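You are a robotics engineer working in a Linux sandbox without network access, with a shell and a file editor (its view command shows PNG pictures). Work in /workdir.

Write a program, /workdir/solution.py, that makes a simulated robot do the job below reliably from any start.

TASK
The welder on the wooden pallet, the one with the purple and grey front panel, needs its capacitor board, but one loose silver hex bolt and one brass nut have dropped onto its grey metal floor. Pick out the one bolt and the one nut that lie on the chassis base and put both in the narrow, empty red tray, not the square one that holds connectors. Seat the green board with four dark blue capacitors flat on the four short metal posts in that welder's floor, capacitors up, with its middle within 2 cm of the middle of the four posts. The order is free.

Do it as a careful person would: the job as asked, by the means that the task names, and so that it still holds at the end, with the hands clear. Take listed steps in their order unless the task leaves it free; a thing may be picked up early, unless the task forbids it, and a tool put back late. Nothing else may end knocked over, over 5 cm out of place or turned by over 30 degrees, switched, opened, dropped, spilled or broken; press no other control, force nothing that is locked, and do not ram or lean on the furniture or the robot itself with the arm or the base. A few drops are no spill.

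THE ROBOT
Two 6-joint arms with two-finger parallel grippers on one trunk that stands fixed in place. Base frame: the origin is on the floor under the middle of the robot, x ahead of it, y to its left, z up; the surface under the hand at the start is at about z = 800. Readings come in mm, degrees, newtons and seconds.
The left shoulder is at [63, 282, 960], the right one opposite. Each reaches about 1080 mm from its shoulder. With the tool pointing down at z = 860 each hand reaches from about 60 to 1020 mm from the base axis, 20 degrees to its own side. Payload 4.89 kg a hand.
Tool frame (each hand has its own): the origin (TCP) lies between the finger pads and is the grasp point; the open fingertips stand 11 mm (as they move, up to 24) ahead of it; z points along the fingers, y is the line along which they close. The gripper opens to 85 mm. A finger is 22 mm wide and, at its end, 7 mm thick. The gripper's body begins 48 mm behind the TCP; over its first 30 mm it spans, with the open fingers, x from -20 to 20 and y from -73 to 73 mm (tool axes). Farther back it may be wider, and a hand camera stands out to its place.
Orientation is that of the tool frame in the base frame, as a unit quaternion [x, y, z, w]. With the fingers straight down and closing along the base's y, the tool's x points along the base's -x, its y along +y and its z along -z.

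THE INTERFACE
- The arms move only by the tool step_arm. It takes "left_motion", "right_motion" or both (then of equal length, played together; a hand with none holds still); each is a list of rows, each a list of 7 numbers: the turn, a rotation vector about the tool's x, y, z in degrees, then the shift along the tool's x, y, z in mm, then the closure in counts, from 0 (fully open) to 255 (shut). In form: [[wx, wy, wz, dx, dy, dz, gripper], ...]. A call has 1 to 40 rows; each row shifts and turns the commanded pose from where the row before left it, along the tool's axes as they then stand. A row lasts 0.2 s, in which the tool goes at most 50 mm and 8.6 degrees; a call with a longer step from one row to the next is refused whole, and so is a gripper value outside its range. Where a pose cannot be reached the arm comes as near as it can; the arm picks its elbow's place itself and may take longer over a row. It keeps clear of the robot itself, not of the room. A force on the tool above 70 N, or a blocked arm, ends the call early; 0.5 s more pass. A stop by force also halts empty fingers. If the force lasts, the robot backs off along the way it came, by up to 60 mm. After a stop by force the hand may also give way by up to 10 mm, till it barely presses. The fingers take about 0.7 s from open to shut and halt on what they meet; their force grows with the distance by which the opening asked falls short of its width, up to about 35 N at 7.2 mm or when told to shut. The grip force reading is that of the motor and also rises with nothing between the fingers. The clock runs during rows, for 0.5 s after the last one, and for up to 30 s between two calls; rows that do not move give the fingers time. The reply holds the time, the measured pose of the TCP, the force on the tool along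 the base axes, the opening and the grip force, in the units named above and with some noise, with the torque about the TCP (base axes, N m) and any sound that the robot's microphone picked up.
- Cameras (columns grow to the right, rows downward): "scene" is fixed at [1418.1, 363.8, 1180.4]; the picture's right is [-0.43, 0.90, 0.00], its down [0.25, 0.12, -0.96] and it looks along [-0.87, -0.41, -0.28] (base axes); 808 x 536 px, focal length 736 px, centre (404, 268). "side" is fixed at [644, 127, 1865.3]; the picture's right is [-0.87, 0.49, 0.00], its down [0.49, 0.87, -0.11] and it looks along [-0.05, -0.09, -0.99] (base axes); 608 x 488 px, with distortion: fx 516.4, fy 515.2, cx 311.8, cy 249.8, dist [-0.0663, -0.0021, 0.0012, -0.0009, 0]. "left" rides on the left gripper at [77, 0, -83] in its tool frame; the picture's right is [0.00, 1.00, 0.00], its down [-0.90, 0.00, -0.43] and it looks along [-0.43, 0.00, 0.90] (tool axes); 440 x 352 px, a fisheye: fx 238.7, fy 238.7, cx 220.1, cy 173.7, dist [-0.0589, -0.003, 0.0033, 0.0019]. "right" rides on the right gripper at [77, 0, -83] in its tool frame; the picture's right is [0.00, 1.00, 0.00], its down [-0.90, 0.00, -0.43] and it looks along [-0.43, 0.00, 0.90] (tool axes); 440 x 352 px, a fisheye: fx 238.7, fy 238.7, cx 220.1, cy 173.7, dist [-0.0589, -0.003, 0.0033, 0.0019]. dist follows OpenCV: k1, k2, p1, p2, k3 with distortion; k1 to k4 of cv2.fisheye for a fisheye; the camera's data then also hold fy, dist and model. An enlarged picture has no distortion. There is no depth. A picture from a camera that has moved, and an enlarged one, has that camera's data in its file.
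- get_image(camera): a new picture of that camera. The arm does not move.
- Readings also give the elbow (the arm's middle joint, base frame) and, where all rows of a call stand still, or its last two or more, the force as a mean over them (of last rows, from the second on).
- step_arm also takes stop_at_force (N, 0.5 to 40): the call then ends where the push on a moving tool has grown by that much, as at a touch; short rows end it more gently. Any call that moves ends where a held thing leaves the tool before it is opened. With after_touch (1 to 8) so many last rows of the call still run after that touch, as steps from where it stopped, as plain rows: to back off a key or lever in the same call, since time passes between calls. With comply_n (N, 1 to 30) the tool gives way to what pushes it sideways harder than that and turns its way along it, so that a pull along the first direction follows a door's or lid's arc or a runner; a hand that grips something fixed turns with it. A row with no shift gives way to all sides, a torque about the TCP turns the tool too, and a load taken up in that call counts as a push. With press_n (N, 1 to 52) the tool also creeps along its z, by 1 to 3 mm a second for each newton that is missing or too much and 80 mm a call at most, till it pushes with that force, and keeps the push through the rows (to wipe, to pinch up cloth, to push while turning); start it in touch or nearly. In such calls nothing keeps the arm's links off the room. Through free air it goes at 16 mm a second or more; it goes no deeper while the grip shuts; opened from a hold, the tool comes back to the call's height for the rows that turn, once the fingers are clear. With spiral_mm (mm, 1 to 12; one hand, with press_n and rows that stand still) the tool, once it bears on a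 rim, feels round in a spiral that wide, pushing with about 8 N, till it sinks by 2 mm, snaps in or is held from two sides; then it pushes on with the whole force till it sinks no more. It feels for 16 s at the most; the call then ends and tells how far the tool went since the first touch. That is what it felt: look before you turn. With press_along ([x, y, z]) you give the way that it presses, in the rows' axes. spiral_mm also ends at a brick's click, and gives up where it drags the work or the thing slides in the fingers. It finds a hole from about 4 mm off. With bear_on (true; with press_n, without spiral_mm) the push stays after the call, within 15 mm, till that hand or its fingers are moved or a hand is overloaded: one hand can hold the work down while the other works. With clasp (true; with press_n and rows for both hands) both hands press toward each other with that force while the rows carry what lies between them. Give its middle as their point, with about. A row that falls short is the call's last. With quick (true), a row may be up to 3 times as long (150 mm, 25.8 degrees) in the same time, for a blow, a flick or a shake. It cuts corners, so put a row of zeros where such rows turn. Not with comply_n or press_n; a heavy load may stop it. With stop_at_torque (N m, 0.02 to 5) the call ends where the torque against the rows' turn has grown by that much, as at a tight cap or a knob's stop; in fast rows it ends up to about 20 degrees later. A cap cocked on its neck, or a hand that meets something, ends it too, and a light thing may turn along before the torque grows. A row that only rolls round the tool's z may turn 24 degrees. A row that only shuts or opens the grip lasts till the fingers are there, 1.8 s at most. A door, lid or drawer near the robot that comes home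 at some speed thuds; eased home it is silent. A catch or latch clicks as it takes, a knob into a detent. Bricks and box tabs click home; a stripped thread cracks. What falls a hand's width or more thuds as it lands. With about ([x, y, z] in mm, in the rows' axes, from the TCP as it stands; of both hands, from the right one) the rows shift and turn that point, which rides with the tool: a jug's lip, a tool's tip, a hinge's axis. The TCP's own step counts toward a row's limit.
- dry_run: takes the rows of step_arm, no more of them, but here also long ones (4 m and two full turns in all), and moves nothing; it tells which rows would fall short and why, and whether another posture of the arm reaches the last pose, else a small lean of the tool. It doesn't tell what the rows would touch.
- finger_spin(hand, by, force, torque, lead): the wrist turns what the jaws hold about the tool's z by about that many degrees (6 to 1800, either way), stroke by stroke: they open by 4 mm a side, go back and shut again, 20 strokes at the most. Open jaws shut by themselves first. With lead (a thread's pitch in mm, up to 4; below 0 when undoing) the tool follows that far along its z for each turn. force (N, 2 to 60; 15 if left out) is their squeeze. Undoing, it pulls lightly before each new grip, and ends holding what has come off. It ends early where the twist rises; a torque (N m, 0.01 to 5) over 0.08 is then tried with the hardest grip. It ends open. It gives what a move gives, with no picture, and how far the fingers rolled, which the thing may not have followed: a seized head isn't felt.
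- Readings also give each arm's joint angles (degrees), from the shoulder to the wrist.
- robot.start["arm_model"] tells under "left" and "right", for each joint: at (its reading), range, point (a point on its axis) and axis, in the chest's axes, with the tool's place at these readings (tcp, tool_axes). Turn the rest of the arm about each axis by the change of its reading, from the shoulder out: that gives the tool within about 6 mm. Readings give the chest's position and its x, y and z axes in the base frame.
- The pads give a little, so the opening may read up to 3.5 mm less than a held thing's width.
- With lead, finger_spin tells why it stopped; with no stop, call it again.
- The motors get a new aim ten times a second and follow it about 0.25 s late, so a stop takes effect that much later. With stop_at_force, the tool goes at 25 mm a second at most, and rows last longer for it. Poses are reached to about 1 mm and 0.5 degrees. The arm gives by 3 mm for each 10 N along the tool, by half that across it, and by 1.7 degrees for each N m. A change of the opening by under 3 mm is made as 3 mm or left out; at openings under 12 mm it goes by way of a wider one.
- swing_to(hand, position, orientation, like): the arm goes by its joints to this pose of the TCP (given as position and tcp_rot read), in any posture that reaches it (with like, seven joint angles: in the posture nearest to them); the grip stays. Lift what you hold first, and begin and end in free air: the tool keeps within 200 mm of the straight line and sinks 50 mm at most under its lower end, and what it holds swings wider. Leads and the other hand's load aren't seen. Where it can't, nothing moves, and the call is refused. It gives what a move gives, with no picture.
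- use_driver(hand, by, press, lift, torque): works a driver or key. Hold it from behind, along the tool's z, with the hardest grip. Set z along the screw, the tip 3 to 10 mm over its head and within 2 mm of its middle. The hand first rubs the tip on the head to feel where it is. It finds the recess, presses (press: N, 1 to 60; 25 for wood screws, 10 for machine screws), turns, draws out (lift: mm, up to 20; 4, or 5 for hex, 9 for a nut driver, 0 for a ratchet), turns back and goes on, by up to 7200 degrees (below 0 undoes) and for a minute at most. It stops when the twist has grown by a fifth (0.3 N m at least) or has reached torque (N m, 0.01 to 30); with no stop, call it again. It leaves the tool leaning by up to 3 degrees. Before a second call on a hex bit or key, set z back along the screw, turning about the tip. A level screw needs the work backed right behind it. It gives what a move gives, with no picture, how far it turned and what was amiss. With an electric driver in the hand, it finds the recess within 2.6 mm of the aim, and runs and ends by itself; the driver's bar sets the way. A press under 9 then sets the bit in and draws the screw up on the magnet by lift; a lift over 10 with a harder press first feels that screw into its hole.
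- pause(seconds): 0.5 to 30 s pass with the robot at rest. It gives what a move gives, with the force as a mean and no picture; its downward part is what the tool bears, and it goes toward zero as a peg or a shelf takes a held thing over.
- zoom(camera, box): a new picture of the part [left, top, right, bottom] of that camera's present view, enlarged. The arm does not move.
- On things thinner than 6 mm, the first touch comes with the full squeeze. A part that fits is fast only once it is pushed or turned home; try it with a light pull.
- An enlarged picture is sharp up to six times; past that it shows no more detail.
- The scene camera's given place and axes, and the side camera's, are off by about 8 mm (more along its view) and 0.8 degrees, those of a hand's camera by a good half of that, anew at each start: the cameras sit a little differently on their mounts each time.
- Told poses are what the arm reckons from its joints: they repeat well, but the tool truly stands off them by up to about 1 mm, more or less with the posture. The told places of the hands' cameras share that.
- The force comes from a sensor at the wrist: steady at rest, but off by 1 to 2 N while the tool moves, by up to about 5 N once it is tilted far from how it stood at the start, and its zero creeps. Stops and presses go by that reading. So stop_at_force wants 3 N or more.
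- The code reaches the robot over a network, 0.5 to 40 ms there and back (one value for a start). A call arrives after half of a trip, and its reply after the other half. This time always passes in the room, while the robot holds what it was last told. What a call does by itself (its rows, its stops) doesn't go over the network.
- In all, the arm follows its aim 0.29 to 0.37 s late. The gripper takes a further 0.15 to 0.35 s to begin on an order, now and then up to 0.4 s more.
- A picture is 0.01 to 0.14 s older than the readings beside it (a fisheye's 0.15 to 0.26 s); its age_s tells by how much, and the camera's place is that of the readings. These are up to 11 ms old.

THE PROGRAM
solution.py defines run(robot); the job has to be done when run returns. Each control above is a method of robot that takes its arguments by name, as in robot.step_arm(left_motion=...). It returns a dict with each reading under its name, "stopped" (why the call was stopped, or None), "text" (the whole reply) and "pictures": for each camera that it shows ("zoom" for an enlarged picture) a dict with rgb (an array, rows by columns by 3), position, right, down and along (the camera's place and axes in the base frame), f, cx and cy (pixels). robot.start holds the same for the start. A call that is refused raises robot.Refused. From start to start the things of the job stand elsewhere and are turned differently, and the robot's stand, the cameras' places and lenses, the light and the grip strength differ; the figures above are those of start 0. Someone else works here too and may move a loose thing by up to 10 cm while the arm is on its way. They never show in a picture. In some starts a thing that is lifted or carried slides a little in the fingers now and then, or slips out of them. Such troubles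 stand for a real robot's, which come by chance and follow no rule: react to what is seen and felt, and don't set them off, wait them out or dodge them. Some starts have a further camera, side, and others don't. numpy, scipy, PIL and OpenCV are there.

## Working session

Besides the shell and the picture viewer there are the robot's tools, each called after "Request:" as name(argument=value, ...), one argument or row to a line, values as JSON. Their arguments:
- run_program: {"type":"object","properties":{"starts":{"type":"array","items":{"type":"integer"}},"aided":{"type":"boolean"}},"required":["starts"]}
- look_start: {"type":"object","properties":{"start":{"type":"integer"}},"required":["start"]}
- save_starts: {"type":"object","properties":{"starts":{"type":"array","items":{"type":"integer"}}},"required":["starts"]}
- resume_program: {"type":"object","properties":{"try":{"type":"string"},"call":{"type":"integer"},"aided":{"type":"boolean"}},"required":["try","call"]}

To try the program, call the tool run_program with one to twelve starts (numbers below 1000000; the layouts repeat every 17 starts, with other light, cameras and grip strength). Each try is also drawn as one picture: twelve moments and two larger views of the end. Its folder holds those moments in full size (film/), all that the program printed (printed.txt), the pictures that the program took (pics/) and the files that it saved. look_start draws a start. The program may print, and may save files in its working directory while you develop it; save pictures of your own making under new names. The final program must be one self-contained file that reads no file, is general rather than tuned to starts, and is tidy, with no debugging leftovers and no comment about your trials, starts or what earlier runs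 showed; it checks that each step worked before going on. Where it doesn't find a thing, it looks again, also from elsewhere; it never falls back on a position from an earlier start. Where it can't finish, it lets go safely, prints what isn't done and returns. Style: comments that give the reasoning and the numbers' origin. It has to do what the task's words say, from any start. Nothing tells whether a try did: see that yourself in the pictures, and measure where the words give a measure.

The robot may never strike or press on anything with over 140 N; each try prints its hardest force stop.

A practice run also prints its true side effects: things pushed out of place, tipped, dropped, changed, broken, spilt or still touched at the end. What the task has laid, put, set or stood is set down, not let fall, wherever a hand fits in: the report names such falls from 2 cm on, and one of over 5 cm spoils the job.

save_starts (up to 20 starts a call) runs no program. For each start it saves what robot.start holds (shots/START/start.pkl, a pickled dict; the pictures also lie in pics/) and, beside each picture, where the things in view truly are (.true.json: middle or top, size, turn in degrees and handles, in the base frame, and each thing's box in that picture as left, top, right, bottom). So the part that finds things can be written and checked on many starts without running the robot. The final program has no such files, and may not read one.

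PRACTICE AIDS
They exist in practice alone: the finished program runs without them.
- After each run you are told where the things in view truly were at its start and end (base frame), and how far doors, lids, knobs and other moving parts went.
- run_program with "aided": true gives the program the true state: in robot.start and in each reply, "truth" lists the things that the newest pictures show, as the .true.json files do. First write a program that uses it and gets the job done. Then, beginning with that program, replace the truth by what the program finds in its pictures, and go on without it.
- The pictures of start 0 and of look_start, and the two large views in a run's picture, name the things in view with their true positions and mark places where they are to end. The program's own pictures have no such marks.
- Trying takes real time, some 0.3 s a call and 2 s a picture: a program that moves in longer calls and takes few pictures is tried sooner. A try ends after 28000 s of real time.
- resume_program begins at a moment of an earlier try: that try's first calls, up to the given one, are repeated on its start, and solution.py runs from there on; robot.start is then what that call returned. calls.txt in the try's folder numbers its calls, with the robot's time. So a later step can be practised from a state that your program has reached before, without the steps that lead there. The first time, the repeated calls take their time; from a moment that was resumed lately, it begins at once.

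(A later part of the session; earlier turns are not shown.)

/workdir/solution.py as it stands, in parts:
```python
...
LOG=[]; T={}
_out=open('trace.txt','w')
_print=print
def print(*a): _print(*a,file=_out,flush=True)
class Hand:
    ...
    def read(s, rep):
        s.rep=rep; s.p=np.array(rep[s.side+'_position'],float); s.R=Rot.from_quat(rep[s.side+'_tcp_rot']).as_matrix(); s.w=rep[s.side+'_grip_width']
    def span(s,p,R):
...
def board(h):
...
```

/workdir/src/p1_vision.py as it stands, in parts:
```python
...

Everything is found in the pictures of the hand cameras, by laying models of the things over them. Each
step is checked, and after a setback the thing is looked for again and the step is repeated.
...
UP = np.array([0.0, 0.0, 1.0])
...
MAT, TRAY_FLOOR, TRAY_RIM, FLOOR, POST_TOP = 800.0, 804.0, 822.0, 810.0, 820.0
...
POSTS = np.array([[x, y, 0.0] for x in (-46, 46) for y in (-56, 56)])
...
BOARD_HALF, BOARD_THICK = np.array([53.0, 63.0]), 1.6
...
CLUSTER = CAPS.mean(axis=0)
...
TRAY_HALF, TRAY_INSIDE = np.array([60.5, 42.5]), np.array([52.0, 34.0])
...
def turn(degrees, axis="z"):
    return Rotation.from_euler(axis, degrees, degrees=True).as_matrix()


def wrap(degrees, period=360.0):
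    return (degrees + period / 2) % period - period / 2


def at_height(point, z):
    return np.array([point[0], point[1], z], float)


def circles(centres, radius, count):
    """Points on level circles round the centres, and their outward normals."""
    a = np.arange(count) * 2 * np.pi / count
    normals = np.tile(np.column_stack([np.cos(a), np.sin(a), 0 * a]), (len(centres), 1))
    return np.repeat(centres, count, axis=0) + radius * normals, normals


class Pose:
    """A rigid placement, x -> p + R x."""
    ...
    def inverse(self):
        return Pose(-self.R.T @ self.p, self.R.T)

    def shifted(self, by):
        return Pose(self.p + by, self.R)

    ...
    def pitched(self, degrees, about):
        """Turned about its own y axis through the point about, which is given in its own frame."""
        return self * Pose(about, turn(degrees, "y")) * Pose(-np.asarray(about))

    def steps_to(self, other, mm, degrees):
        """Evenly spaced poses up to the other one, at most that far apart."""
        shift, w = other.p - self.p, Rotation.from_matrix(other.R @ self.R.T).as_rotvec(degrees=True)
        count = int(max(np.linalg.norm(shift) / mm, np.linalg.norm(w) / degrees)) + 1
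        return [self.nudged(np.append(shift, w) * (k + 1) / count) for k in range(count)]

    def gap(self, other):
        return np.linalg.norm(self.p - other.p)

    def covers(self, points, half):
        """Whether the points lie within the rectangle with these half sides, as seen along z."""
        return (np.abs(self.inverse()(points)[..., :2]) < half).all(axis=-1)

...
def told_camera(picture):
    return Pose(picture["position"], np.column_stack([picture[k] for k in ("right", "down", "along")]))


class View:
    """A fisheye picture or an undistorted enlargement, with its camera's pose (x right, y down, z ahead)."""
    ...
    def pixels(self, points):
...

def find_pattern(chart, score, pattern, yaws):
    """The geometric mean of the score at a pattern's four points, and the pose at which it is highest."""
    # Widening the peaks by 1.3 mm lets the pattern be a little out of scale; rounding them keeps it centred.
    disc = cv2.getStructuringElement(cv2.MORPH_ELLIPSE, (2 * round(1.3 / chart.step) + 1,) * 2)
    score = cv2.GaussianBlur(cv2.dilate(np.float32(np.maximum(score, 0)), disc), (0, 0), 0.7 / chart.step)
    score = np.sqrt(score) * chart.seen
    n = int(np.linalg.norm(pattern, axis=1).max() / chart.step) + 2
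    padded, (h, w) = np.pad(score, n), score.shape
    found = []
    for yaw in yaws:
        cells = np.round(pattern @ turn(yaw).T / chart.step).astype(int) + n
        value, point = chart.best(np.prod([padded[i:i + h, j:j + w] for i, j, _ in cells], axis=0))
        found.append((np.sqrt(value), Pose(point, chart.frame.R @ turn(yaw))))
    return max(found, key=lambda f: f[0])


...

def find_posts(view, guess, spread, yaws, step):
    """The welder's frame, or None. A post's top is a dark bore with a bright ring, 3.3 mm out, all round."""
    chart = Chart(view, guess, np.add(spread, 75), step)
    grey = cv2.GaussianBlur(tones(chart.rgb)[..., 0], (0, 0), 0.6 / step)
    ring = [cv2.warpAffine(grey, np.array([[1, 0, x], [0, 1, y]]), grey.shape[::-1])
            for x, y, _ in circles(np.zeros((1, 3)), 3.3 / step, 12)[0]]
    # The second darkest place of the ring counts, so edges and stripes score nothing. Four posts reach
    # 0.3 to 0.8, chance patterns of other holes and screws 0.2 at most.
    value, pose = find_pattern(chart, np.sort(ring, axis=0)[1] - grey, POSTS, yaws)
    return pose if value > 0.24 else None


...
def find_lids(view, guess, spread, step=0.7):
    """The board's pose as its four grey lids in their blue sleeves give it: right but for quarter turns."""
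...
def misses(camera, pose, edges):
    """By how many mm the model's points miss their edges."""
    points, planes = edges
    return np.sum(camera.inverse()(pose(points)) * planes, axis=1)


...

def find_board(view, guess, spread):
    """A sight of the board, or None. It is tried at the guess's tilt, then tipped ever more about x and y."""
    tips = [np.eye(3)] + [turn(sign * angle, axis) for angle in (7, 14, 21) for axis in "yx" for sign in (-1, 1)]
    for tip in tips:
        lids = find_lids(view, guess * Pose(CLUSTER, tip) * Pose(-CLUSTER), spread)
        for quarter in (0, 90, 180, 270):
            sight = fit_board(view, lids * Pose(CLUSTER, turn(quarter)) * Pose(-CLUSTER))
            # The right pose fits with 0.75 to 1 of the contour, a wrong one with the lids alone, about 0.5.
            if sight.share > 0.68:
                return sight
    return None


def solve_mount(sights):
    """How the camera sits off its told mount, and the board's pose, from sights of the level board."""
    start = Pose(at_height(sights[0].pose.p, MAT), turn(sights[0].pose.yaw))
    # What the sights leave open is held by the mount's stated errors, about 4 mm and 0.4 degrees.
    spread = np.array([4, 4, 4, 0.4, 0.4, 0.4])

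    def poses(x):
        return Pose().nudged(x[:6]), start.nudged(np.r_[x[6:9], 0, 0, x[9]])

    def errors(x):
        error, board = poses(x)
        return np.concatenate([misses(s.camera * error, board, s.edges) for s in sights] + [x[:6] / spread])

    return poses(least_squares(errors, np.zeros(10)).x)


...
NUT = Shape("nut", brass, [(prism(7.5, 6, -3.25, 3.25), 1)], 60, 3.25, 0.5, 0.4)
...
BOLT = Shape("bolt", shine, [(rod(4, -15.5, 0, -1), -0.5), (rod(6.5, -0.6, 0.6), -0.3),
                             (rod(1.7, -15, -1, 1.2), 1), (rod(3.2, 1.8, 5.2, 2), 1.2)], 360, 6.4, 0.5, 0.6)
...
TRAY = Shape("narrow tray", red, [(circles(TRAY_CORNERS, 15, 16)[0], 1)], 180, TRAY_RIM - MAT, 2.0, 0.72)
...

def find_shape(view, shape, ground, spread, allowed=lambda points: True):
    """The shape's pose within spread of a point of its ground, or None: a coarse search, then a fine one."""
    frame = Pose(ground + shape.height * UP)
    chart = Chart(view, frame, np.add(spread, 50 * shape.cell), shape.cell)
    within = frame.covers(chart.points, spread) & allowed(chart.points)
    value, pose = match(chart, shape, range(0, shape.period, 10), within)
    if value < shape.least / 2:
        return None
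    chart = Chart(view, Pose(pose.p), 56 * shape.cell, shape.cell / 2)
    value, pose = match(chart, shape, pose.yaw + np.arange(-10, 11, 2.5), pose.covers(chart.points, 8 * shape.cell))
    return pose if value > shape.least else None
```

```bash
cd /workdir/src; cat > p2_motion.py <<'E'

# ---------------------------------------------------------------- the hand

class Setback(Exception):
    """A step didn't work."""


def tool(yaw, lean):
    """Fingers down and closing across the heading yaw, with wrist and camera leaning back against it."""
    return turn(yaw) @ turn(-lean, "y") @ np.diag([-1.0, 1.0, -1.0])


def lowest_edge(opening):
    """The fingertips' edge on the camera's side, in the tool's frame; the lowest of a leaning hand.

    The fingers are 22 wide. They swing on 57.5 mm links, from 11 ahead of the TCP when open to 24 when shut.
    """
    return np.array([11, 0, np.sqrt(57.5 ** 2 - (opening / 2 - 5.6) ** 2) - 33])


def hand_on(point, R, opening):
    """The tool's pose that puts the fingertips' lowest edge on the point."""
    return Pose(point - R @ lowest_edge(opening), R)


def drawn_back(pose, z):
    """The pose drawn back along its fingers until the TCP is at least that high. This keeps it in reach."""
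    return pose.shifted(pose.R[:, 2] * max(z - pose.p[2], 0) / pose.R[2, 2])


def hand_balls(opening):
    """Balls (x, y, z, radius in the tool's frame) that stand for fingers, links, body, wrist and camera."""
    y, tip = opening / 2, lowest_edge(opening)[2]
    finger = [(x, y + 3.5, tip - 3.5, 4) for x in (-7.5, 0, 7.5)] + [(0, y + 8, 0, 13), (0, y + 12, -40, 20)]
    rest = [(0, 0, -100, 45), (0, 0, -160, 45), (0, 0, -220, 55), (77, 0, -90, 30)]
    return np.vstack([finger, np.multiply(finger, (1, -1, 1, 1)), rest])


def intrusion(pose, opening, boxes):
    """How deep the hand would reach into the boxes (frame, low corner, high corner); below 0 if it is clear."""
    balls = hand_balls(opening)
    depths = []
    for frame, low, high in boxes:
        centres = (frame.inverse() * pose)(balls[:, :3])
        depths.append(balls[:, 3] - np.linalg.norm(centres - np.clip(centres, low, high), axis=1))
    return np.max(depths)


class Hand:
    def __init__(self, robot, side):
        self.robot, self.side = robot, side
        self.sign = 1 if side == "left" else -1
        self.base = np.array([60.0, 420.0 * self.sign, 960.0])
        self.lens = robot.start["pictures"][side]
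        self.closure, self.calibrated = 0, False
        self.read(robot.start)
        self.mount = self.pose.inverse() * told_camera(self.lens)

    def read(self, reply):
        R = Rotation.from_quat(reply[self.side + "_tcp_rot"]).as_matrix()
        self.pose, self.width = Pose(reply[self.side + "_position"], R), reply[self.side + "_grip_width"]

    @property
    def holding(self):
        return self.closure == 255 and self.width > 3

    @property
    def tips(self):
        return self.pose(lowest_edge(self.width))

    def heading(self, point):
        """The yaw at which leaning adds most to the reach: the wrist's offset puts it 7 degrees outward."""
        return np.degrees(np.arctan2(*(point - self.base)[1::-1])) + 7 * self.sign

    def reaches(self, pose):
        """Whether upper arm and forearm, 817 long, span to the pose with a little bend left.

        From the arm's model: the wrist lies 242 behind the TCP, 133.5 beside the arm's plane and 100 off
        the forearm's end.
        """
        wrist = pose.p - 242 * pose.R[:, 2] - self.base
        swing = np.arctan2(wrist[1], wrist[0]) + self.sign * np.arcsin(133.5 / max(np.hypot(*wrist[:2]), 134))
        across = np.array([-np.sin(swing), np.cos(swing), 0])
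        link = np.cross(pose.R[:, 2], across)
        end = wrist - 100 * link / np.linalg.norm(link)
        return np.linalg.norm(end - across * (end @ across)) < 802

    def step(self, rows, **options):
        rows = [[float(v) for v in row] + [self.closure] for row in rows]
        for first in range(0, len(rows), 40):
            reply = self.robot.step_arm(**{self.side + "_motion": rows[first:first + 40]}, **options)
            self.read(reply)
            if reply["stopped"]:
                return reply["stopped"]
        return None

    def rows(self, way, mm):
        rows, last = [], self.pose
        for goal in way:
            for pose in last.steps_to(goal, mm, 7):
                change = last.inverse() * pose
                rows.append([*Rotation.from_matrix(change.R).as_rotvec(degrees=True), *change.p])
                last = pose
        return rows

    def move(self, *way, mm=35):
        """Go through the poses at mm a row. The arm is 0.4 s late, so two still rows let it arrive."""
        stopped = self.step(self.rows(way, mm) + [[0] * 6] * 2)
        if stopped or self.pose.gap(way[-1]) > 5:
            raise Setback(stopped or "the arm fell short")

    def feel(self, goal, force, mm=1.5):
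        """Creep toward the pose; True if the hand met something on the way."""
        touched = self.step(self.rows([goal], mm), stop_at_force=force)
        self.step([[0] * 6] * 2)
        return bool(touched)

    def jaws(self, opening):
        # The opening shrinks from 85 by a third of a mm for each count.
        self.closure = int(np.clip(round((85 - opening) * 3), 0, 255))
        self.step([[0] * 6])

    def look(self, point=None, half=None):
        """The whole picture, or an enlargement that takes in half mm round the point."""
        camera = self.pose * self.mount
        if point is not None:
            height, width = self.lens["rgb"].shape[:2]
            middle = View(self.lens, camera).pixels(point)
            size = self.lens["f"] * np.arctan(half / np.linalg.norm(point - camera.p))
            middle = np.clip(middle, size, np.array([width, height]) - size)
            box = [int(v) for v in (*(middle - size), *(middle + size))]
            return View(self.robot.zoom(camera=self.side, box=box)["pictures"]["zoom"], camera)
        return View(self.robot.get_image(camera=self.side)["pictures"][self.side], camera)

    def facing(self, point, R, distance):
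        """The tool's pose at which the camera looks straight at the point from that far."""
        return Pose(point - R @ self.mount((0, 0, distance)), R)


# ---------------------------------------------------------------- the job

# What is carried passes 2 cm over rims, lips and posts, so that it falls only 4 cm if it slips.
CARRY = MAT + 42
# With its TCP this high an empty hand clears all but the welder's panels, the seated board included.
CRUISE = 925.0
# The welder is open toward the robot. The hand goes in and out through a gate this far along its x.
GATE = -190.0
# At a lean of over 26 degrees the camera would come down among the things on the bench.
MOST_LEAN = 26
# How often a step is tried before the program gives it up.
TRIES = 6

# What stands in the hand's way round the welder, as low and high corners in its frame.
WELDER = [((-65, -220, -20), (65, -125, 195)),  # front panel and its terminals
          ((20, -220, 175), (80, -80, 240)),  # wires at its top
          ((-65, 100, -20), (65, 170, 195)),  # breaker, fan and rear panel
          ((-63, -160, -20), (-56, 140, 2)), ((56, -160, -20), (63, 140, 2)),  # the floor's lips
          ((-164, -60, -20), (-84, 20, 2)),  # dish of screws
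          ((-195, -600, -20), (-65, -120, 25)), ((-195, 110, -20), (-65, 600, 25)),  # air tools and leads
          *[(post - (4.5, 4.5, 10), post + (4.5, 4.5, 0)) for post in POSTS]]
FLOOR_HALF = np.array([53.0, 115.0])

# The opening that leaves 10 mm on each side of a part, 13 across or the bolt's 21 along.
OPEN_ACROSS, OPEN_ALONG = 33, 41
# The board is held by the sides of its capacitors, 63 across, this deep: the fingertips stay over the
# relay beside them, which is 22 high.
BOARD_GRIP = at_height(CLUSTER, 41)


class Job:
    def __init__(self, robot):
        self.hands = Hand(robot, "right"), Hand(robot, "left")
        self.hand = self.hands[1]
        self.welder = self.board = self.tray = None
        self.stowed = []

    # ------------------------------------------------------------ getting about

    def in_welder(self, pose):
        """Whether a hand there is among the panels, which with their wires stand up to 250 over the posts."""
        if self.welder is None:
            return False
        x, _, z = self.welder.inverse()(pose.p)
        return x > GATE + 20 and z < 260

    def at_gate(self, pose):
        return pose.shifted(self.welder.R[:, 0] * (GATE - self.welder.inverse()(pose.p)[0]))

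    def travel(self, goal):
        """Take the empty hand to the goal, over the things on the bench and through the welder's gate."""
        way = [drawn_back(self.hand.pose, CRUISE), drawn_back(goal, CRUISE)]
        inside = [pose for pose in way if self.in_welder(pose)]
        if len(inside) == 1:
            way.insert(1, self.at_gate(inside[0]))
        self.hand.move(*way, goal)

    def park(self):
        self.travel(Pose((450, 250 * self.hand.sign, 1150), tool(0, 0)) if self.hand.pose.p[2] < 1050
                    else self.hand.pose)
        self.hand.move(Pose((330, 620 * self.hand.sign, 1150), tool(30 * self.hand.sign, 0)))

    def use(self, hand):
        """One arm at a time is over the bench; the other waits beside its shoulder."""
        if hand is not self.hand:
            self.park()
            self.hand = hand
            hand.move(Pose((480, 200 * hand.sign, 1150), tool(0, 0)))

    def obstacles(self, tray=True):
        boxes = [(self.welder, low, high) for low, high in WELDER]
        boxes.append((self.board, np.append(-BOARD_HALF, 0), np.append(BOARD_HALF, CLUSTER[2])))
        if tray:
            boxes.append((self.tray, np.append(-TRAY_HALF, -TRAY.height), np.append(TRAY_HALF, 0)))
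        return boxes

    def plan(self, hand, choices, tray=True):
        """The best of the choices (cost, point for the fingertips, yaw, opening) as pose and opening, or None.

        The hand leans by 10 degrees at least, which keeps the wrist short of the welder's wires. It must
        reach the pose, also 50 higher. Each mm that it comes nearer than 3 to something costs 20.
        """
        boxes, plans = self.obstacles(tray), []
        for cost, point, yaw, opening in choices:
            for lean in range(10, MOST_LEAN + 1, 2):
                pose = hand_on(point, tool(yaw, lean), opening)
                if hand.reaches(pose) and hand.reaches(pose.shifted(50 * UP)):
                    crowding = max(intrusion(pose, opening, boxes) + 3, 0)
                    plans.append((cost + lean + 20 * crowding, pose, opening))
        return min(plans, key=lambda plan: plan[0])[1:] if plans else None

    def stand_over(self, point):
        """Go to where the camera has a good view of the point; the welder is looked into from its open side."""
        hand = self.hand
        pose = hand.facing(point, tool(np.clip(hand.heading(point), -45, 45), 5), 260)
        if self.in_welder(pose):
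            pose = self.welder * Pose((-100, 0, 150), tool(0, 8))
        while not hand.reaches(pose):
            pose = pose.shifted(turn(hand.heading(pose.p)) @ (-20, 0, 0))
        if hand.pose.gap(pose) > 5:
            self.travel(pose)
        if hand.closure:
            hand.jaws(85)

    def let_go(self):
        """Lower what the hand holds till it stands, open a little and draw the hand back."""
        hand = self.hand
        if hand.holding:
            hand.feel(hand.pose.shifted((MAT - 5 - hand.tips[2]) * UP), 5, mm=2)
            hand.jaws(hand.width + 12)
        hand.move(drawn_back(hand.pose, CRUISE), mm=15)
        hand.jaws(85)

    def persist(self, step, *args):
        """Repeat a step until it reports that it is done."""
        for _ in range(TRIES):
            try:
                if step(*args):
                    return True
            except Setback as setback:
                print("setback:", setback)
                self.let_go()
        return False

    # ------------------------------------------------------------ looking round

    def bench_views(self):
        """Views down on the bench: of its middle, which takes in nearly all, then of other parts of it."""
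        for x, y in ((470, 80), (380, -150), (380, 300), (600, 0)):
            self.travel(Pose((x, y, 1170), tool(0, -2)))
            yield self.hand.look(), np.array([x - 20, y, MAT])

    def locate_board(self):
        """Look where the board was last, then all over the bench."""
        if self.board:
            self.stand_over(self.board.p)
            sight = find_board(self.hand.look(self.board.p, 170), Pose(self.board.p, turn(self.board.yaw)), 110)
            if sight:
                self.board = sight.pose
                return
        for view, middle in self.bench_views():
            guess = find_lids(view, Pose(middle), (300, 450), step=1.4)
            sight = find_board(self.hand.look(guess(CLUSTER / 2), 110), guess, 20)
            if sight:
                self.board = sight.pose
                return
        raise Setback("the board isn't to be seen")

    def locate_tray(self):
        for view, middle in self.bench_views():
            tray = find_shape(view, TRAY, middle, (300, 500))
            if tray:
                return self.note_tray(tray)
        raise Setback("the narrow tray isn't to be seen")

    def note_tray(self, tray):
        """Keep the tray's ends named as before, so that each part keeps its own end."""
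        former = self.tray.yaw if self.tray else 0
        self.tray = Pose(tray.p, turn(former + wrap(tray.yaw - former, 180)))

    def calibrate(self):
        """Measure the camera's true mount: seen from three sides, the board must turn out in one place."""
        hand = self.hand
        self.locate_board()
        sights = []
        for yaw, lean, distance in ((-70, -10, 230), (0, 15, 230), (70, -10, 230), (0, 0, 280)):
            self.travel(hand.facing(self.board.p, tool(yaw, lean), distance))
            sights.append(find_board(hand.look(self.board.p, 100), self.board, 20))
            if sights[-1] is None:
                raise Setback("the board isn't where it was")
        error, self.board = solve_mount(sights[:3])
        # The fourth sight is the check: with the right mount its edges fit to 0.3 mm or so.
        if np.mean(np.abs(misses(sights[3].camera * error, self.board, sights[3].edges))) > 0.8:
            raise Setback("the sights of the board disagree")
        hand.mount, hand.calibrated = hand.mount * error, True
        return True

    def locate_welder(self):
        """Scan the pallet from above the panels for the four posts, then measure them from close by."""
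        hand = self.hand
        for x in (900, 780, 1020):
            for y in (-100, -250, 50):
                middle = np.array([x, y, POST_TOP])
                self.travel(Pose((min(x - 160, 740), y, 1110), tool(0, 8)))
                self.welder = find_posts(hand.look(middle, 150), Pose(middle), 100, range(-30, 31), 0.7)
                if self.welder:
                    hand.move(Pose((600, y, 1090), tool(0, 8)))
                    self.stand_over(self.welder.p)
                    welder = find_posts(hand.look(self.welder.p, 110), self.welder, 10, np.arange(-3, 3.1, 0.25), 0.35)
                    if welder is None:
                        raise Setback("the posts aren't to be seen from close by")
                    self.welder = welder
                    return True
        raise Setback("the welder's posts aren't to be seen")

    # ------------------------------------------------------------ the nut and the bolt

    def on_floor(self, points):
        return self.welder.covers(points, FLOOR_HALF)

    def in_tray(self, points):
        return self.tray.covers(points, TRAY_INSIDE - 4)

    def on_open_ground(self, points):
        """Where a stray part is looked for: not on things whose screws, rims or leads might pass for it."""
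        bench = (self.welder.inverse()(points)[..., 0] < -65) & ~self.board.covers(points, BOARD_HALF + 5)
        for frame, low, high in self.obstacles():
            bench &= ~(frame * Pose(np.add(low, high) / 2)).covers(points, np.subtract(high, low)[:2] / 2 + 3)
        return bench | self.on_floor(points) | self.in_tray(points)

    def ground(self, point):
        return at_height(point, FLOOR if self.on_floor(point) else TRAY_FLOOR if self.in_tray(point) else MAT)

    def see(self, part, near, spread, allowed):
        ground = self.ground(near)
        return find_shape(self.hand.look(ground, spread + 20), part, ground, spread, allowed)

    def locate_part(self, part, last):
        """Look where the hand last had the part, on the welder's floor, in the tray, then farther round."""
        places = [(self.welder.p, 115, self.on_floor), (self.tray.p, 55, self.in_tray)]
        if last is not None:
            places.insert(0, (last, 70, self.on_open_ground))
        middle = self.welder.p if last is None else last
        places += [(p, 70, self.on_open_ground) for p in circles([middle], 120, 6)[0]]
        for place, spread, allowed in places:
            self.stand_over(self.ground(place))
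            pose = self.see(part, place, spread, allowed)
            if pose:
                return pose
        raise Setback(f"the {part.name} isn't to be seen")

    def plan_pick(self, hand, part, pose):
        """The jaws turn a part square as they shut, so they may come at it up to 30 degrees askew."""
        choices = []
        for yaw in hand.heading(pose.p) + np.arange(-90, 91, 5):
            cost = abs(yaw - hand.heading(pose.p)) / 4
            # The lowest edge goes a little short of the part's widest place, which the pads then cover.
            short = turn(yaw) @ (-4, 0, 0)
            if part is NUT:
                choices.append((cost + abs(wrap(yaw - pose.yaw, 60)), pose.p + short, yaw, OPEN_ACROSS))
            elif abs(wrap(yaw - pose.yaw, 180)) <= 30:
                choices.append((cost + abs(wrap(yaw - pose.yaw, 180)), pose.p + 1.5 * short, yaw, OPEN_ACROSS))
            elif abs(wrap(yaw - pose.yaw + 90, 180)) <= 15:
                choices.append((cost + 30 + abs(wrap(yaw - pose.yaw + 90, 180)), pose((-5, 0, 0)) + short, yaw, OPEN_ALONG))
        z = self.ground(pose.p)[2]
        return self.plan(hand, [(cost, at_height(point, z), yaw, opening) for cost, point, yaw, opening in choices])

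    def pick(self, part, pose):
        """Come down in two stages with a look at each, feel the ground, grip 2 mm over it and lift."""
        hand = self.hand
        grip, opening = self.plan_pick(hand, part, pose)
        self.travel(drawn_back(grip, CRUISE))
        hand.jaws(opening)
        for height, leeway in ((50, 15), (15, 3)):
            hand.move(drawn_back(grip, grip.p[2] + height), mm=20)
            seen = self.see(part, pose.p, 20, self.on_open_ground)
            if seen is None or seen.gap(pose) > leeway:
                raise Setback(f"the {part.name} isn't where it was")
            grip, pose = grip.shifted(at_height(seen.p - pose.p, 0)), seen
        hand.move(grip.shifted(12 * UP))
        hand.feel(grip.shifted(-6 * UP), 4)
        if hand.pose.p[2] > grip.p[2] + 4:
            raise Setback(f"the fingers met something beside the {part.name}")
        hand.move(hand.pose.shifted(2 * UP))
        hand.jaws(0)
        if not hand.holding or hand.width > 24:
            hand.jaws(opening)
            raise Setback(f"the fingers missed the {part.name}")
        hand.move(hand.pose.shifted((CARRY - hand.tips[2]) * UP), mm=12)

    def carry_part(self, goal):
        """Carry low to the goal, and only as much higher as it takes to keep 8 mm from things on the way."""
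        hand = self.hand
        way = [goal]
        if self.in_welder(hand.pose):
            # This lane leads out between the dish of screws and the breaker.
            lean = 180 - hand.pose.tilt
            lane = [self.welder * hand_on((x, 45, CARRY - POST_TOP), tool(0, lean), hand.width) for x in (-40, -220)]
            way = lane + way if hand.tips[0] > lane[0](lowest_edge(hand.width))[0] - 30 else way
        poses = [hand.pose]
        for pose in way:
            poses += poses[-1].steps_to(pose, 20, 6)
        boxes = self.obstacles()
        lifts = [next((z for z in range(0, 50, 5) if intrusion(pose.shifted(z * UP), hand.width, boxes) < -8), 0)
                 for pose in poses]
        hand.move(*[pose.shifted(z * UP) for pose, z in zip(poses, maximum_filter1d(lifts, 3))], mm=30)
        if not hand.holding:
            raise Setback("the fingers are empty")

    def plan_drop(self, hand, point):
        """The pose that sets a held part down with the fingers, 22 wide, centred on the point."""
        yaws = hand.heading(point) + np.arange(-60, 61, 15)
        choices = [(abs(yaw - hand.heading(point)) / 4, point + turn(yaw) @ (-10, 0, 0), yaw, 13) for yaw in yaws]
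        plan = self.plan(hand, choices, tray=not self.in_tray(point))
        return plan and plan[0]

    def tray_spot(self, part):
        """Each part has its own end of the tray, so that the fingers don't land on the other."""
        return at_height(self.tray((19 if part is NUT else -19, 0, 0)), TRAY_FLOOR)

    def relay_spot(self):
        """The place on the open mat, in both arms' reach, that is farthest from board and tray."""
        spots = [np.array([x, y, MAT]) for x in range(420, 621, 25) for y in range(-100, 201, 25)]
        spots = [p for p in spots if self.welder.inverse()(p)[0] < GATE - 70]
        return max(spots, key=lambda p: min(np.linalg.norm(p - thing.p) for thing in (self.board, self.tray)))

    def put(self, drop):
        hand = self.hand
        hand.move(drop.shifted(12 * UP), mm=10) if hand.pose.p[2] > drop.p[2] + 60 else None
        hand.feel(drop.shifted(-6 * UP), 4, mm=2.5)
        hand.move(hand.pose.shifted(1.5 * UP))
        hand.jaws(hand.width + 10)
        hand.move(drawn_back(hand.pose, CRUISE), mm=15)

    def deliver(self, part):
        """Set the held part down in the tray or, if that is out of this arm's reach, on the mat for the other."""
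        hand = self.hand
        for _ in range(TRIES):
            drop = self.plan_drop(hand, self.tray_spot(part))
            if drop is None:
                drop = self.plan_drop(hand, self.relay_spot())
                self.carry_part(drop.shifted((CARRY - MAT) * UP))
                return self.put(drop)
            self.carry_part(drop.shifted((CARRY - TRAY_FLOOR) * UP))
            # The fingers hide a part of the tray now, and no other one is near, so a lower score will do.
            former = self.tray
            tray = find_shape(hand.look(), TRAY._replace(least=0.55), at_height(former.p, MAT), 120)
            if tray is None:
                break
            self.note_tray(tray)
            if self.tray.gap(former) < 4 and abs(self.tray.yaw - former.yaw) < 10:
                return self.put(drop)
        raise Setback("the tray isn't where it was")

    def stow(self, part, trail):
        """One go at getting the part into the tray; True once it is seen there. The trail is where it has been."""
        pose = self.locate_part(part, trail[-1] if trail else None)
        if self.in_tray(pose.p):
            return True
        trail.append(pose.p)
        able = [hand for hand in self.hands if self.plan_pick(hand, part, pose)]
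        if not able:
            raise Setback(f"the {part.name} is out of reach")
        self.use(next((hand for hand in able if self.plan_drop(hand, self.tray_spot(part))), able[0]))
        if not self.hand.calibrated:
            self.calibrate()
        self.pick(part, pose)
        try:
            self.deliver(part)
        finally:
            trail.append(self.hand.tips)
        return False

    # ------------------------------------------------------------ the board

    def seat(self):
        """The board's pose on the posts. They fit either way round, so it is the way nearer to how it lies."""
        flip = 180 * round(wrap(self.board.yaw - self.welder.yaw) / 180)
        return self.welder * Pose(R=turn(flip)), flip

    def is_seated(self):
        """The holes are 7 in from the board's edges, so within 4 mm all four corners lie on their posts."""
        off = self.seat()[0].inverse() * self.board
        return np.linalg.norm(off(POSTS) - POSTS, axis=1).max() < 4

    def sight_board(self, guess, spread):
        sight = find_board(self.hand.look(), guess, spread)
        if sight is None:
            raise Setback("the board isn't where it was")
        self.board = sight.pose

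    def take_board(self):
        """Come down round the capacitors in stages with a look at each, and grip them."""
        hand = self.hand
        seat, flip = self.seat()
        # The hand leans 5 degrees more than the reach at the posts needs, as room to level the board by.
        grips = [Pose(BOARD_GRIP, tool(flip, lean)) for lean in range(10, MOST_LEAN + 1)]
        needed = next((k for k, grip in enumerate(grips) if hand.reaches((seat * grip).shifted(25 * UP))), None)
        if needed is None:
            raise Setback("the posts are out of reach")
        grip = grips[min(needed + 5, len(grips) - 1)]
        for height, leeway in ((80, 15), (35, 3), (0, 4)):
            former, goal = self.board, self.board * grip
            goal = drawn_back(goal, goal.p[2] + height)
            if height == 80:
                self.travel(goal)
            elif height:
                hand.move(goal, mm=20)
            elif hand.feel(goal, 8, mm=5):
                raise Setback("the fingers met the board")
            self.sight_board(former, 20)
            if self.board.gap(former) > leeway:
                raise Setback("the board has moved")
        hand.jaws(0)
        if not 55 < hand.width < 70:
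            hand.jaws(85)
            raise Setback("the fingers missed the capacitors")

    def holding_board_at(self, place):
        """The tool's pose that brings the held board to that place, tipped only if the reach needs it."""
        grip = self.board.inverse() * self.hand.pose
        toward = np.sign(place.R[0, 0])
        poses = [place.pitched(-toward * angle, (-toward * POSTS[-1, 0], 0, 0)) * grip for angle in range(15)]
        return next((pose for pose in poses if self.hand.reaches(pose)), poses[-1])

    def carry_board(self, place, mm):
        """Take the board to that place, then see how it sits in the fingers now."""
        hand = self.hand
        hold = hand.pose.inverse() * self.board
        try:
            hand.move(self.holding_board_at(place), mm=mm)
        finally:
            self.board = hand.pose * hold
        if not hand.holding:
            raise Setback("the fingers are empty")
        self.sight_board(self.board, 20)

    def seat_board(self):
        """One go at seating the board; True once it is seen flat on the posts."""
        hand = self.hand
        self.locate_board()
        if self.is_seated():
            return True
        self.take_board()
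        seat = self.seat()[0]
        over = seat.shifted((CARRY - POST_TOP) * UP)
        self.carry_board(Pose(at_height(self.board.p, CARRY), turn(self.board.yaw)), 10)
        if self.board.gap(over) > 200:
            self.carry_board(over.shifted(self.welder.R @ (GATE - 30, 0, 0)), 20)
        self.carry_board(over, 20)
        self.carry_board(seat.shifted(10 * UP), 6)
        hold = hand.pose.inverse() * self.board
        hand.move(self.holding_board_at(seat.shifted(6 * UP)), mm=4)
        hand.feel(hand.pose.shifted(-12 * UP), 5, mm=1.2)
        self.board = hand.pose * hold
        hand.jaws(78)
        hand.move(drawn_back(hand.pose, CRUISE), mm=12)
        return False

    # ------------------------------------------------------------ all of it

    def survey(self):
        self.locate_board()
        self.locate_tray()
        return True

    def work(self, left):
        """Do the job, striking off the list what is seen to be done. The parts come first: the board covers them."""
        self.use(self.hands[0])
        if not (self.persist(self.calibrate) and self.persist(self.locate_welder)):
            return
        for part in (NUT, BOLT):
            if not (self.persist(self.survey) and self.persist(self.stow, part, [])):
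                return
            left.pop(0)
            self.use(self.hands[0])
        if self.persist(self.seat_board):
            left.pop(0)


def run(robot):
    job = Job(robot)
    left = ["the nut isn't in the tray", "the bolt isn't in the tray", "the board isn't seated"]
    try:
        job.work(left)
        job.park()
    except (Setback, robot.Refused) as trouble:
        print("stopped:", trouble)
    print("not done: " + "; ".join(left) if left else "done: nut and bolt are in the tray, the board is on its posts")
E
cat > trace.py <<'E'


# ================= DEV TRACE =================
import functools, pickle, time, traceback
np.set_printoptions(suppress=True, precision=1, linewidth=200)
_out = open('trace.txt', 'w'); _LOG = []; _depth = [0]; _scores = []; _T = [0.0]
def _p(*a): print('%6.1f' % _T[0], '  ' * _depth[0], *a, file=_out, flush=True)
def _s(v):
    if isinstance(v, Pose): return 'P(%s y%.1f t%.1f)' % (v.p, v.yaw, v.tilt)
    if isinstance(v, Shape): return v.name
    if isinstance(v, Sight): return _s(v.pose) + ' share %.2f' % v.share
    if isinstance(v, (View, Hand, Job)) or callable(v): return ''
    if isinstance(v, (tuple, list)): return '(' + ' '.join(_s(x) for x in v[-4:]) + ')'
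    return str(v)
def _wrap(owner, name, enter=False):
    f = owner[name] if isinstance(owner, dict) else getattr(owner, name)
    @functools.wraps(f)
    def g(*a, **k):
        if enter: _p('>', name, _s(a)); _depth[0] += 1
        n = len(_scores)
        try: r = f(*a, **k)
        except Exception as e:
            _p('!!', name, repr(e)[:300]); raise
        finally:
            if enter: _depth[0] -= 1
        if not enter: _p(name, _s(a[:4] if name.startswith('find') else a[-1:]), '->', _s(r), ' '.join('%.2f' % x for x in _scores[n:][-3:]))
        return r
    if isinstance(owner, dict): owner[name] = g
    else: setattr(owner, name, g)
def _score(name):
    f = globals()[name]
    def g(*a, **k):
        r = f(*a, **k); _scores.append(r[0]); return r
    globals()[name] = g
_score('match'); _score('find_pattern')
for _n in ('find_board', 'find_posts', 'find_shape', 'solve_mount'): _wrap(globals(), _n)
for _n in ('calibrate', 'locate_welder', 'locate_board', 'locate_tray', 'locate_part', 'pick', 'deliver', 'put', 'take_board', 'carry_board', 'let_go', 'use', 'seat_board'): _wrap(Job, _n, True)
_wrap(Job, 'is_seated')
_read0, _step0, _look0 = Hand.read, Hand.step, Hand.look
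def _read(self, reply):
    _read0(self, reply); self.reply = reply; _T[0] = reply['time']
def _step(self, rows, **o):
    r = _step0(self, rows, **o)
    if len(rows) != 2 or np.any(rows): _p('step', self.side[0], len(rows), o or '', _s(self.pose), 'tipz %.1f w %.1f' % (self.tips[2], self.width), 'F', self.reply[self.side + '_force'], (r or '')[:110], '|'.join(l for l in self.reply['text'].split('\n') if not l.startswith(('left', 'right', 'chest', 'time', 'stopped')))[:200])
    return r
def _look(self, *a):
    v = _look0(self, *a); _LOG.append(dict(pic=v.lens, cam=(v.camera.p, v.camera.R), t=_T[0], tag='%d t%.0f' % (len(_LOG), _T[0]))); _p('look', len(_LOG) - 1); return v
Hand.read, Hand.step, Hand.look = _read, _step, _look
_run0 = run
def run(robot):
    try: _run0(robot)
    except Exception: traceback.print_exc(file=_out); raise
    finally: _out.flush(); pickle.dump(_LOG, open('log.pkl', 'wb'))
E
cat > build.sh <<'E'
#!/bin/bash
cd /workdir/src
if [ "$1" = final ]; then cat p1_vision.py p2_motion.py > ../solution.py; else cat p1_vision.py p2_motion.py trace.py > ../solution.py; fi
python3 -c "import ast;ast.parse(open('/workdir/solution.py').read())" && wc -l ../solution.py
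E
chmod +x build.sh; ./build.sh
```

```text
1032 ../solution.py
```

Request:
run_program(
  starts=[0,2],
)

```text
start 0: the program ran to its end; ended at 181 s after 103 calls; force stops 0; side effects: none; picture: runs/006_start0/film.png
truly, at the start (base frame, mm): hex bolt middle [897.0, -47.0, 814.0], turned -90.0 degrees; red bolt tray middle [576.0, 268.0, 811.0], turned 93.0 degrees; brass nut middle [906.0, -102.0, 813.0], turned -90.0 degrees; capacitor board middle [486.0, 30.0, 825.0], turned -90.0 degrees; welder chassis board standoffs top [911.0, -66.0, 820.0], turned -86.0 degrees; spare black air screwdriver middle [734.0, 376.0, 821.0], turned 0.0 degrees; spade terminal middle [708.0, 162.0, 803.0], turned 134.0 degrees; left pallet stop middle [809.0, 267.0, 800.0], turned to -0.0 degrees (shut 0.0, open 175.0); sleeved lead connector middle [712.0, 89.0, 803.0], turned 162.0 degrees; red lead middle [789.0, 96.0, 817.0]; current knob middle [887.0, -246.0, 960.0], turned to 0.0 degrees (shut -135.0, open 135.0); fan rotor middle [905.0, 72.0, 923.0], turned to -0.0 degrees (shut 0.0, open 360.0); current twisted wires middle [920.0, -228.0, 1015.0]; current wire connector middle [919.0, -264.0, 1022.0], turned -105.0 degrees; sleeved lead middle [797.0, 69.0, 814.0]; driver bit middle [794.0, -164.0, 818.0], slid to 0.0 (shut 0.0, open 3.0)
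truly, at the end (base frame, mm): hex bolt middle [550.0, 258.0, 808.0], turned -43.0 degrees; red bolt tray middle [576.0, 268.0, 811.0], turned 93.0 degrees; brass nut middle [588.0, 263.0, 807.0], turned -45.0 degrees; capacitor board middle [910.0, -66.0, 845.0], turned -86.0 degrees; welder chassis board standoffs top [911.0, -66.0, 820.0], turned -86.0 degrees; first spare panel arc force wire connector middle [377.0, -735.0, 1054.0], turned -136.0 degrees; first spare panel lamp wire connector middle [360.0, -688.0, 1009.0], turned -117.0 degrees; first spare panel lamp twisted wires middle [357.0, -722.0, 1002.0]; first spare panel arc force twisted wires middle [365.0, -750.0, 1018.0]; first spare panel current twisted wires middle [331.0, -766.0, 1015.0]; first spare panel current wire connector middle [327.0, -803.0, 1022.0], turned -109.0 degrees; first spare panel meter twisted wires middle [390.0, -810.0, 1044.0]; front panel middle [330.0, -762.0, 905.0], turned -90.0 degrees; bare chassis fan rotor middle [534.0, -726.0, 923.0], turned to -0.0 degrees (shut 0.0, open 360.0); hand brush middle [360.0, 820.0, 839.0], turned -86.0 degrees; bare chassis middle [528.0, -860.0, 910.0], turned -90.0 degrees
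truly, parts that move: left pallet stop turns from 0 (shut) to 175 (open) degrees: -0 at the start, -0 to -0 on the way, -0 at the end; current knob turns from -135 (shut) to 135 (open) degrees: 0 at the start, 0 to 0 on the way, 0 at the end; fan rotor turns from 0 (shut) to 360 (open) degrees: -0 at the start, -0 to -0 on the way, 0 at the end; driver bit slides from 0 (shut) to 3 (open) mm: 0 at the start, 0 to 0 on the way, 0 at the end; breaker toggle turns from -25 (shut) to 25 (open) degrees: -25 at the start, -25 to -25 on the way, -25 at the end; bare chassis fan rotor turns from 0 (shut) to 360 (open) degrees: -0 at the start, -0 to -0 on the way, -0 at the end
done: nut and bolt are in the tray, the board is on its posts

start 2: the program ran to its end; ended at 221 s after 127 calls; force stops 0; side effects: none; picture: runs/006_start2/film.png
truly, at the start (base frame, mm): hex bolt middle [897.0, -97.0, 814.0], turned -90.0 degrees; red bolt tray middle [639.0, 416.0, 811.0], turned -155.0 degrees; brass nut middle [906.0, -152.0, 813.0], turned -90.0 degrees; capacitor board middle [505.0, 88.0, 825.0], turned -90.0 degrees; welder chassis board standoffs top [911.0, -116.0, 820.0], turned -86.0 degrees; spare black air screwdriver middle [734.0, 326.0, 821.0], turned 0.0 degrees; current knob middle [887.0, -296.0, 960.0], turned to 0.0 degrees (shut -135.0, open 135.0); spade terminal middle [708.0, 112.0, 803.0], turned 134.0 degrees; driver bit middle [794.0, -214.0, 818.0], slid to 0.0 (shut 0.0, open 3.0); current twisted wires middle [920.0, -278.0, 1015.0]; screw dish middle [787.0, -136.0, 810.0], turned -90.0 degrees; left pallet stop middle [809.0, 217.0, 800.0], turned to -0.0 degrees (shut 0.0, open 175.0); current wire connector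 middle [919.0, -314.0, 1022.0], turned -105.0 degrees; lamp wire connector middle [944.0, -198.0, 1009.0], turned -113.0 degrees; lamp twisted wires middle [943.0, -232.0, 1002.0]; arc force twisted wires middle [953.0, -259.0, 1018.0]
truly, at the end (base frame, mm): hex bolt middle [897.0, -97.0, 814.0], turned -90.0 degrees; red bolt tray middle [639.0, 416.0, 811.0], turned -155.0 degrees; brass nut middle [640.0, 395.0, 807.0], turned -42.0 degrees; capacitor board middle [505.0, 88.0, 825.0], turned -90.0 degrees; welder chassis board standoffs top [911.0, -116.0, 820.0], turned -86.0 degrees; first spare panel lamp wire connector middle [360.0, -738.0, 1009.0], turned -117.0 degrees; first spare panel lamp twisted wires middle [357.0, -772.0, 1002.0]; first spare panel arc force twisted wires middle [365.0, -800.0, 1018.0]; first spare panel current twisted wires middle [331.0, -816.0, 1015.0]; first spare panel current wire connector middle [327.0, -853.0, 1022.0], turned -109.0 degrees; first spare panel meter twisted wires middle [390.0, -860.0, 1044.0]; hand brush middle [360.0, 770.0, 839.0], turned -86.0 degrees; front panel middle [330.0, -812.0, 905.0], turned -90.0 degrees; bare chassis fan rotor middle [534.0, -776.0, 923.0], turned to -0.0 degrees (shut 0.0, open 360.0); bare chassis middle [528.0, -910.0, 910.0], turned -90.0 degrees; main board middle [121.0, -915.0, 884.0], turned -86.0 degrees
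truly, parts that move: current knob turns from -135 (shut) to 135 (open) degrees: 0 at the start, 0 to 0 on the way, 0 at the end; driver bit slides from 0 (shut) to 3 (open) mm: 0 at the start, 0 to 0 on the way, 0 at the end; left pallet stop turns from 0 (shut) to 175 (open) degrees: -0 at the start, -0 to -0 on the way, -0 at the end; fan rotor turns from 0 (shut) to 360 (open) degrees: -0 at the start, -0 to -0 on the way, -0 at the end; breaker toggle turns from -25 (shut) to 25 (open) degrees: -25 at the start, -25 to -25 on the way, -25 at the end; conveyor roller 11 turns from 0 (shut) to 360 (open) degrees: 0 at the start, 0 to 0 on the way, 0 at the end; bare chassis breaker toggle turns from -25 (shut) to 25 (open) degrees: -25 at the start, -25 to -25 on the way, -25 at the end; bare chassis fan rotor turns from 0 (shut) to 360 (open) degrees: -0 at the start, -0 to -0 on the way, -0 at the end
setback: the bolt isn't where it was
setback: the bolt isn't where it was
setback: the bolt isn't where it was
setback: the bolt isn't where it was
setback: the bolt isn't where it was
setback: the bolt isn't where it was
not done: the bolt isn't in the tray; the board isn't seated
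```

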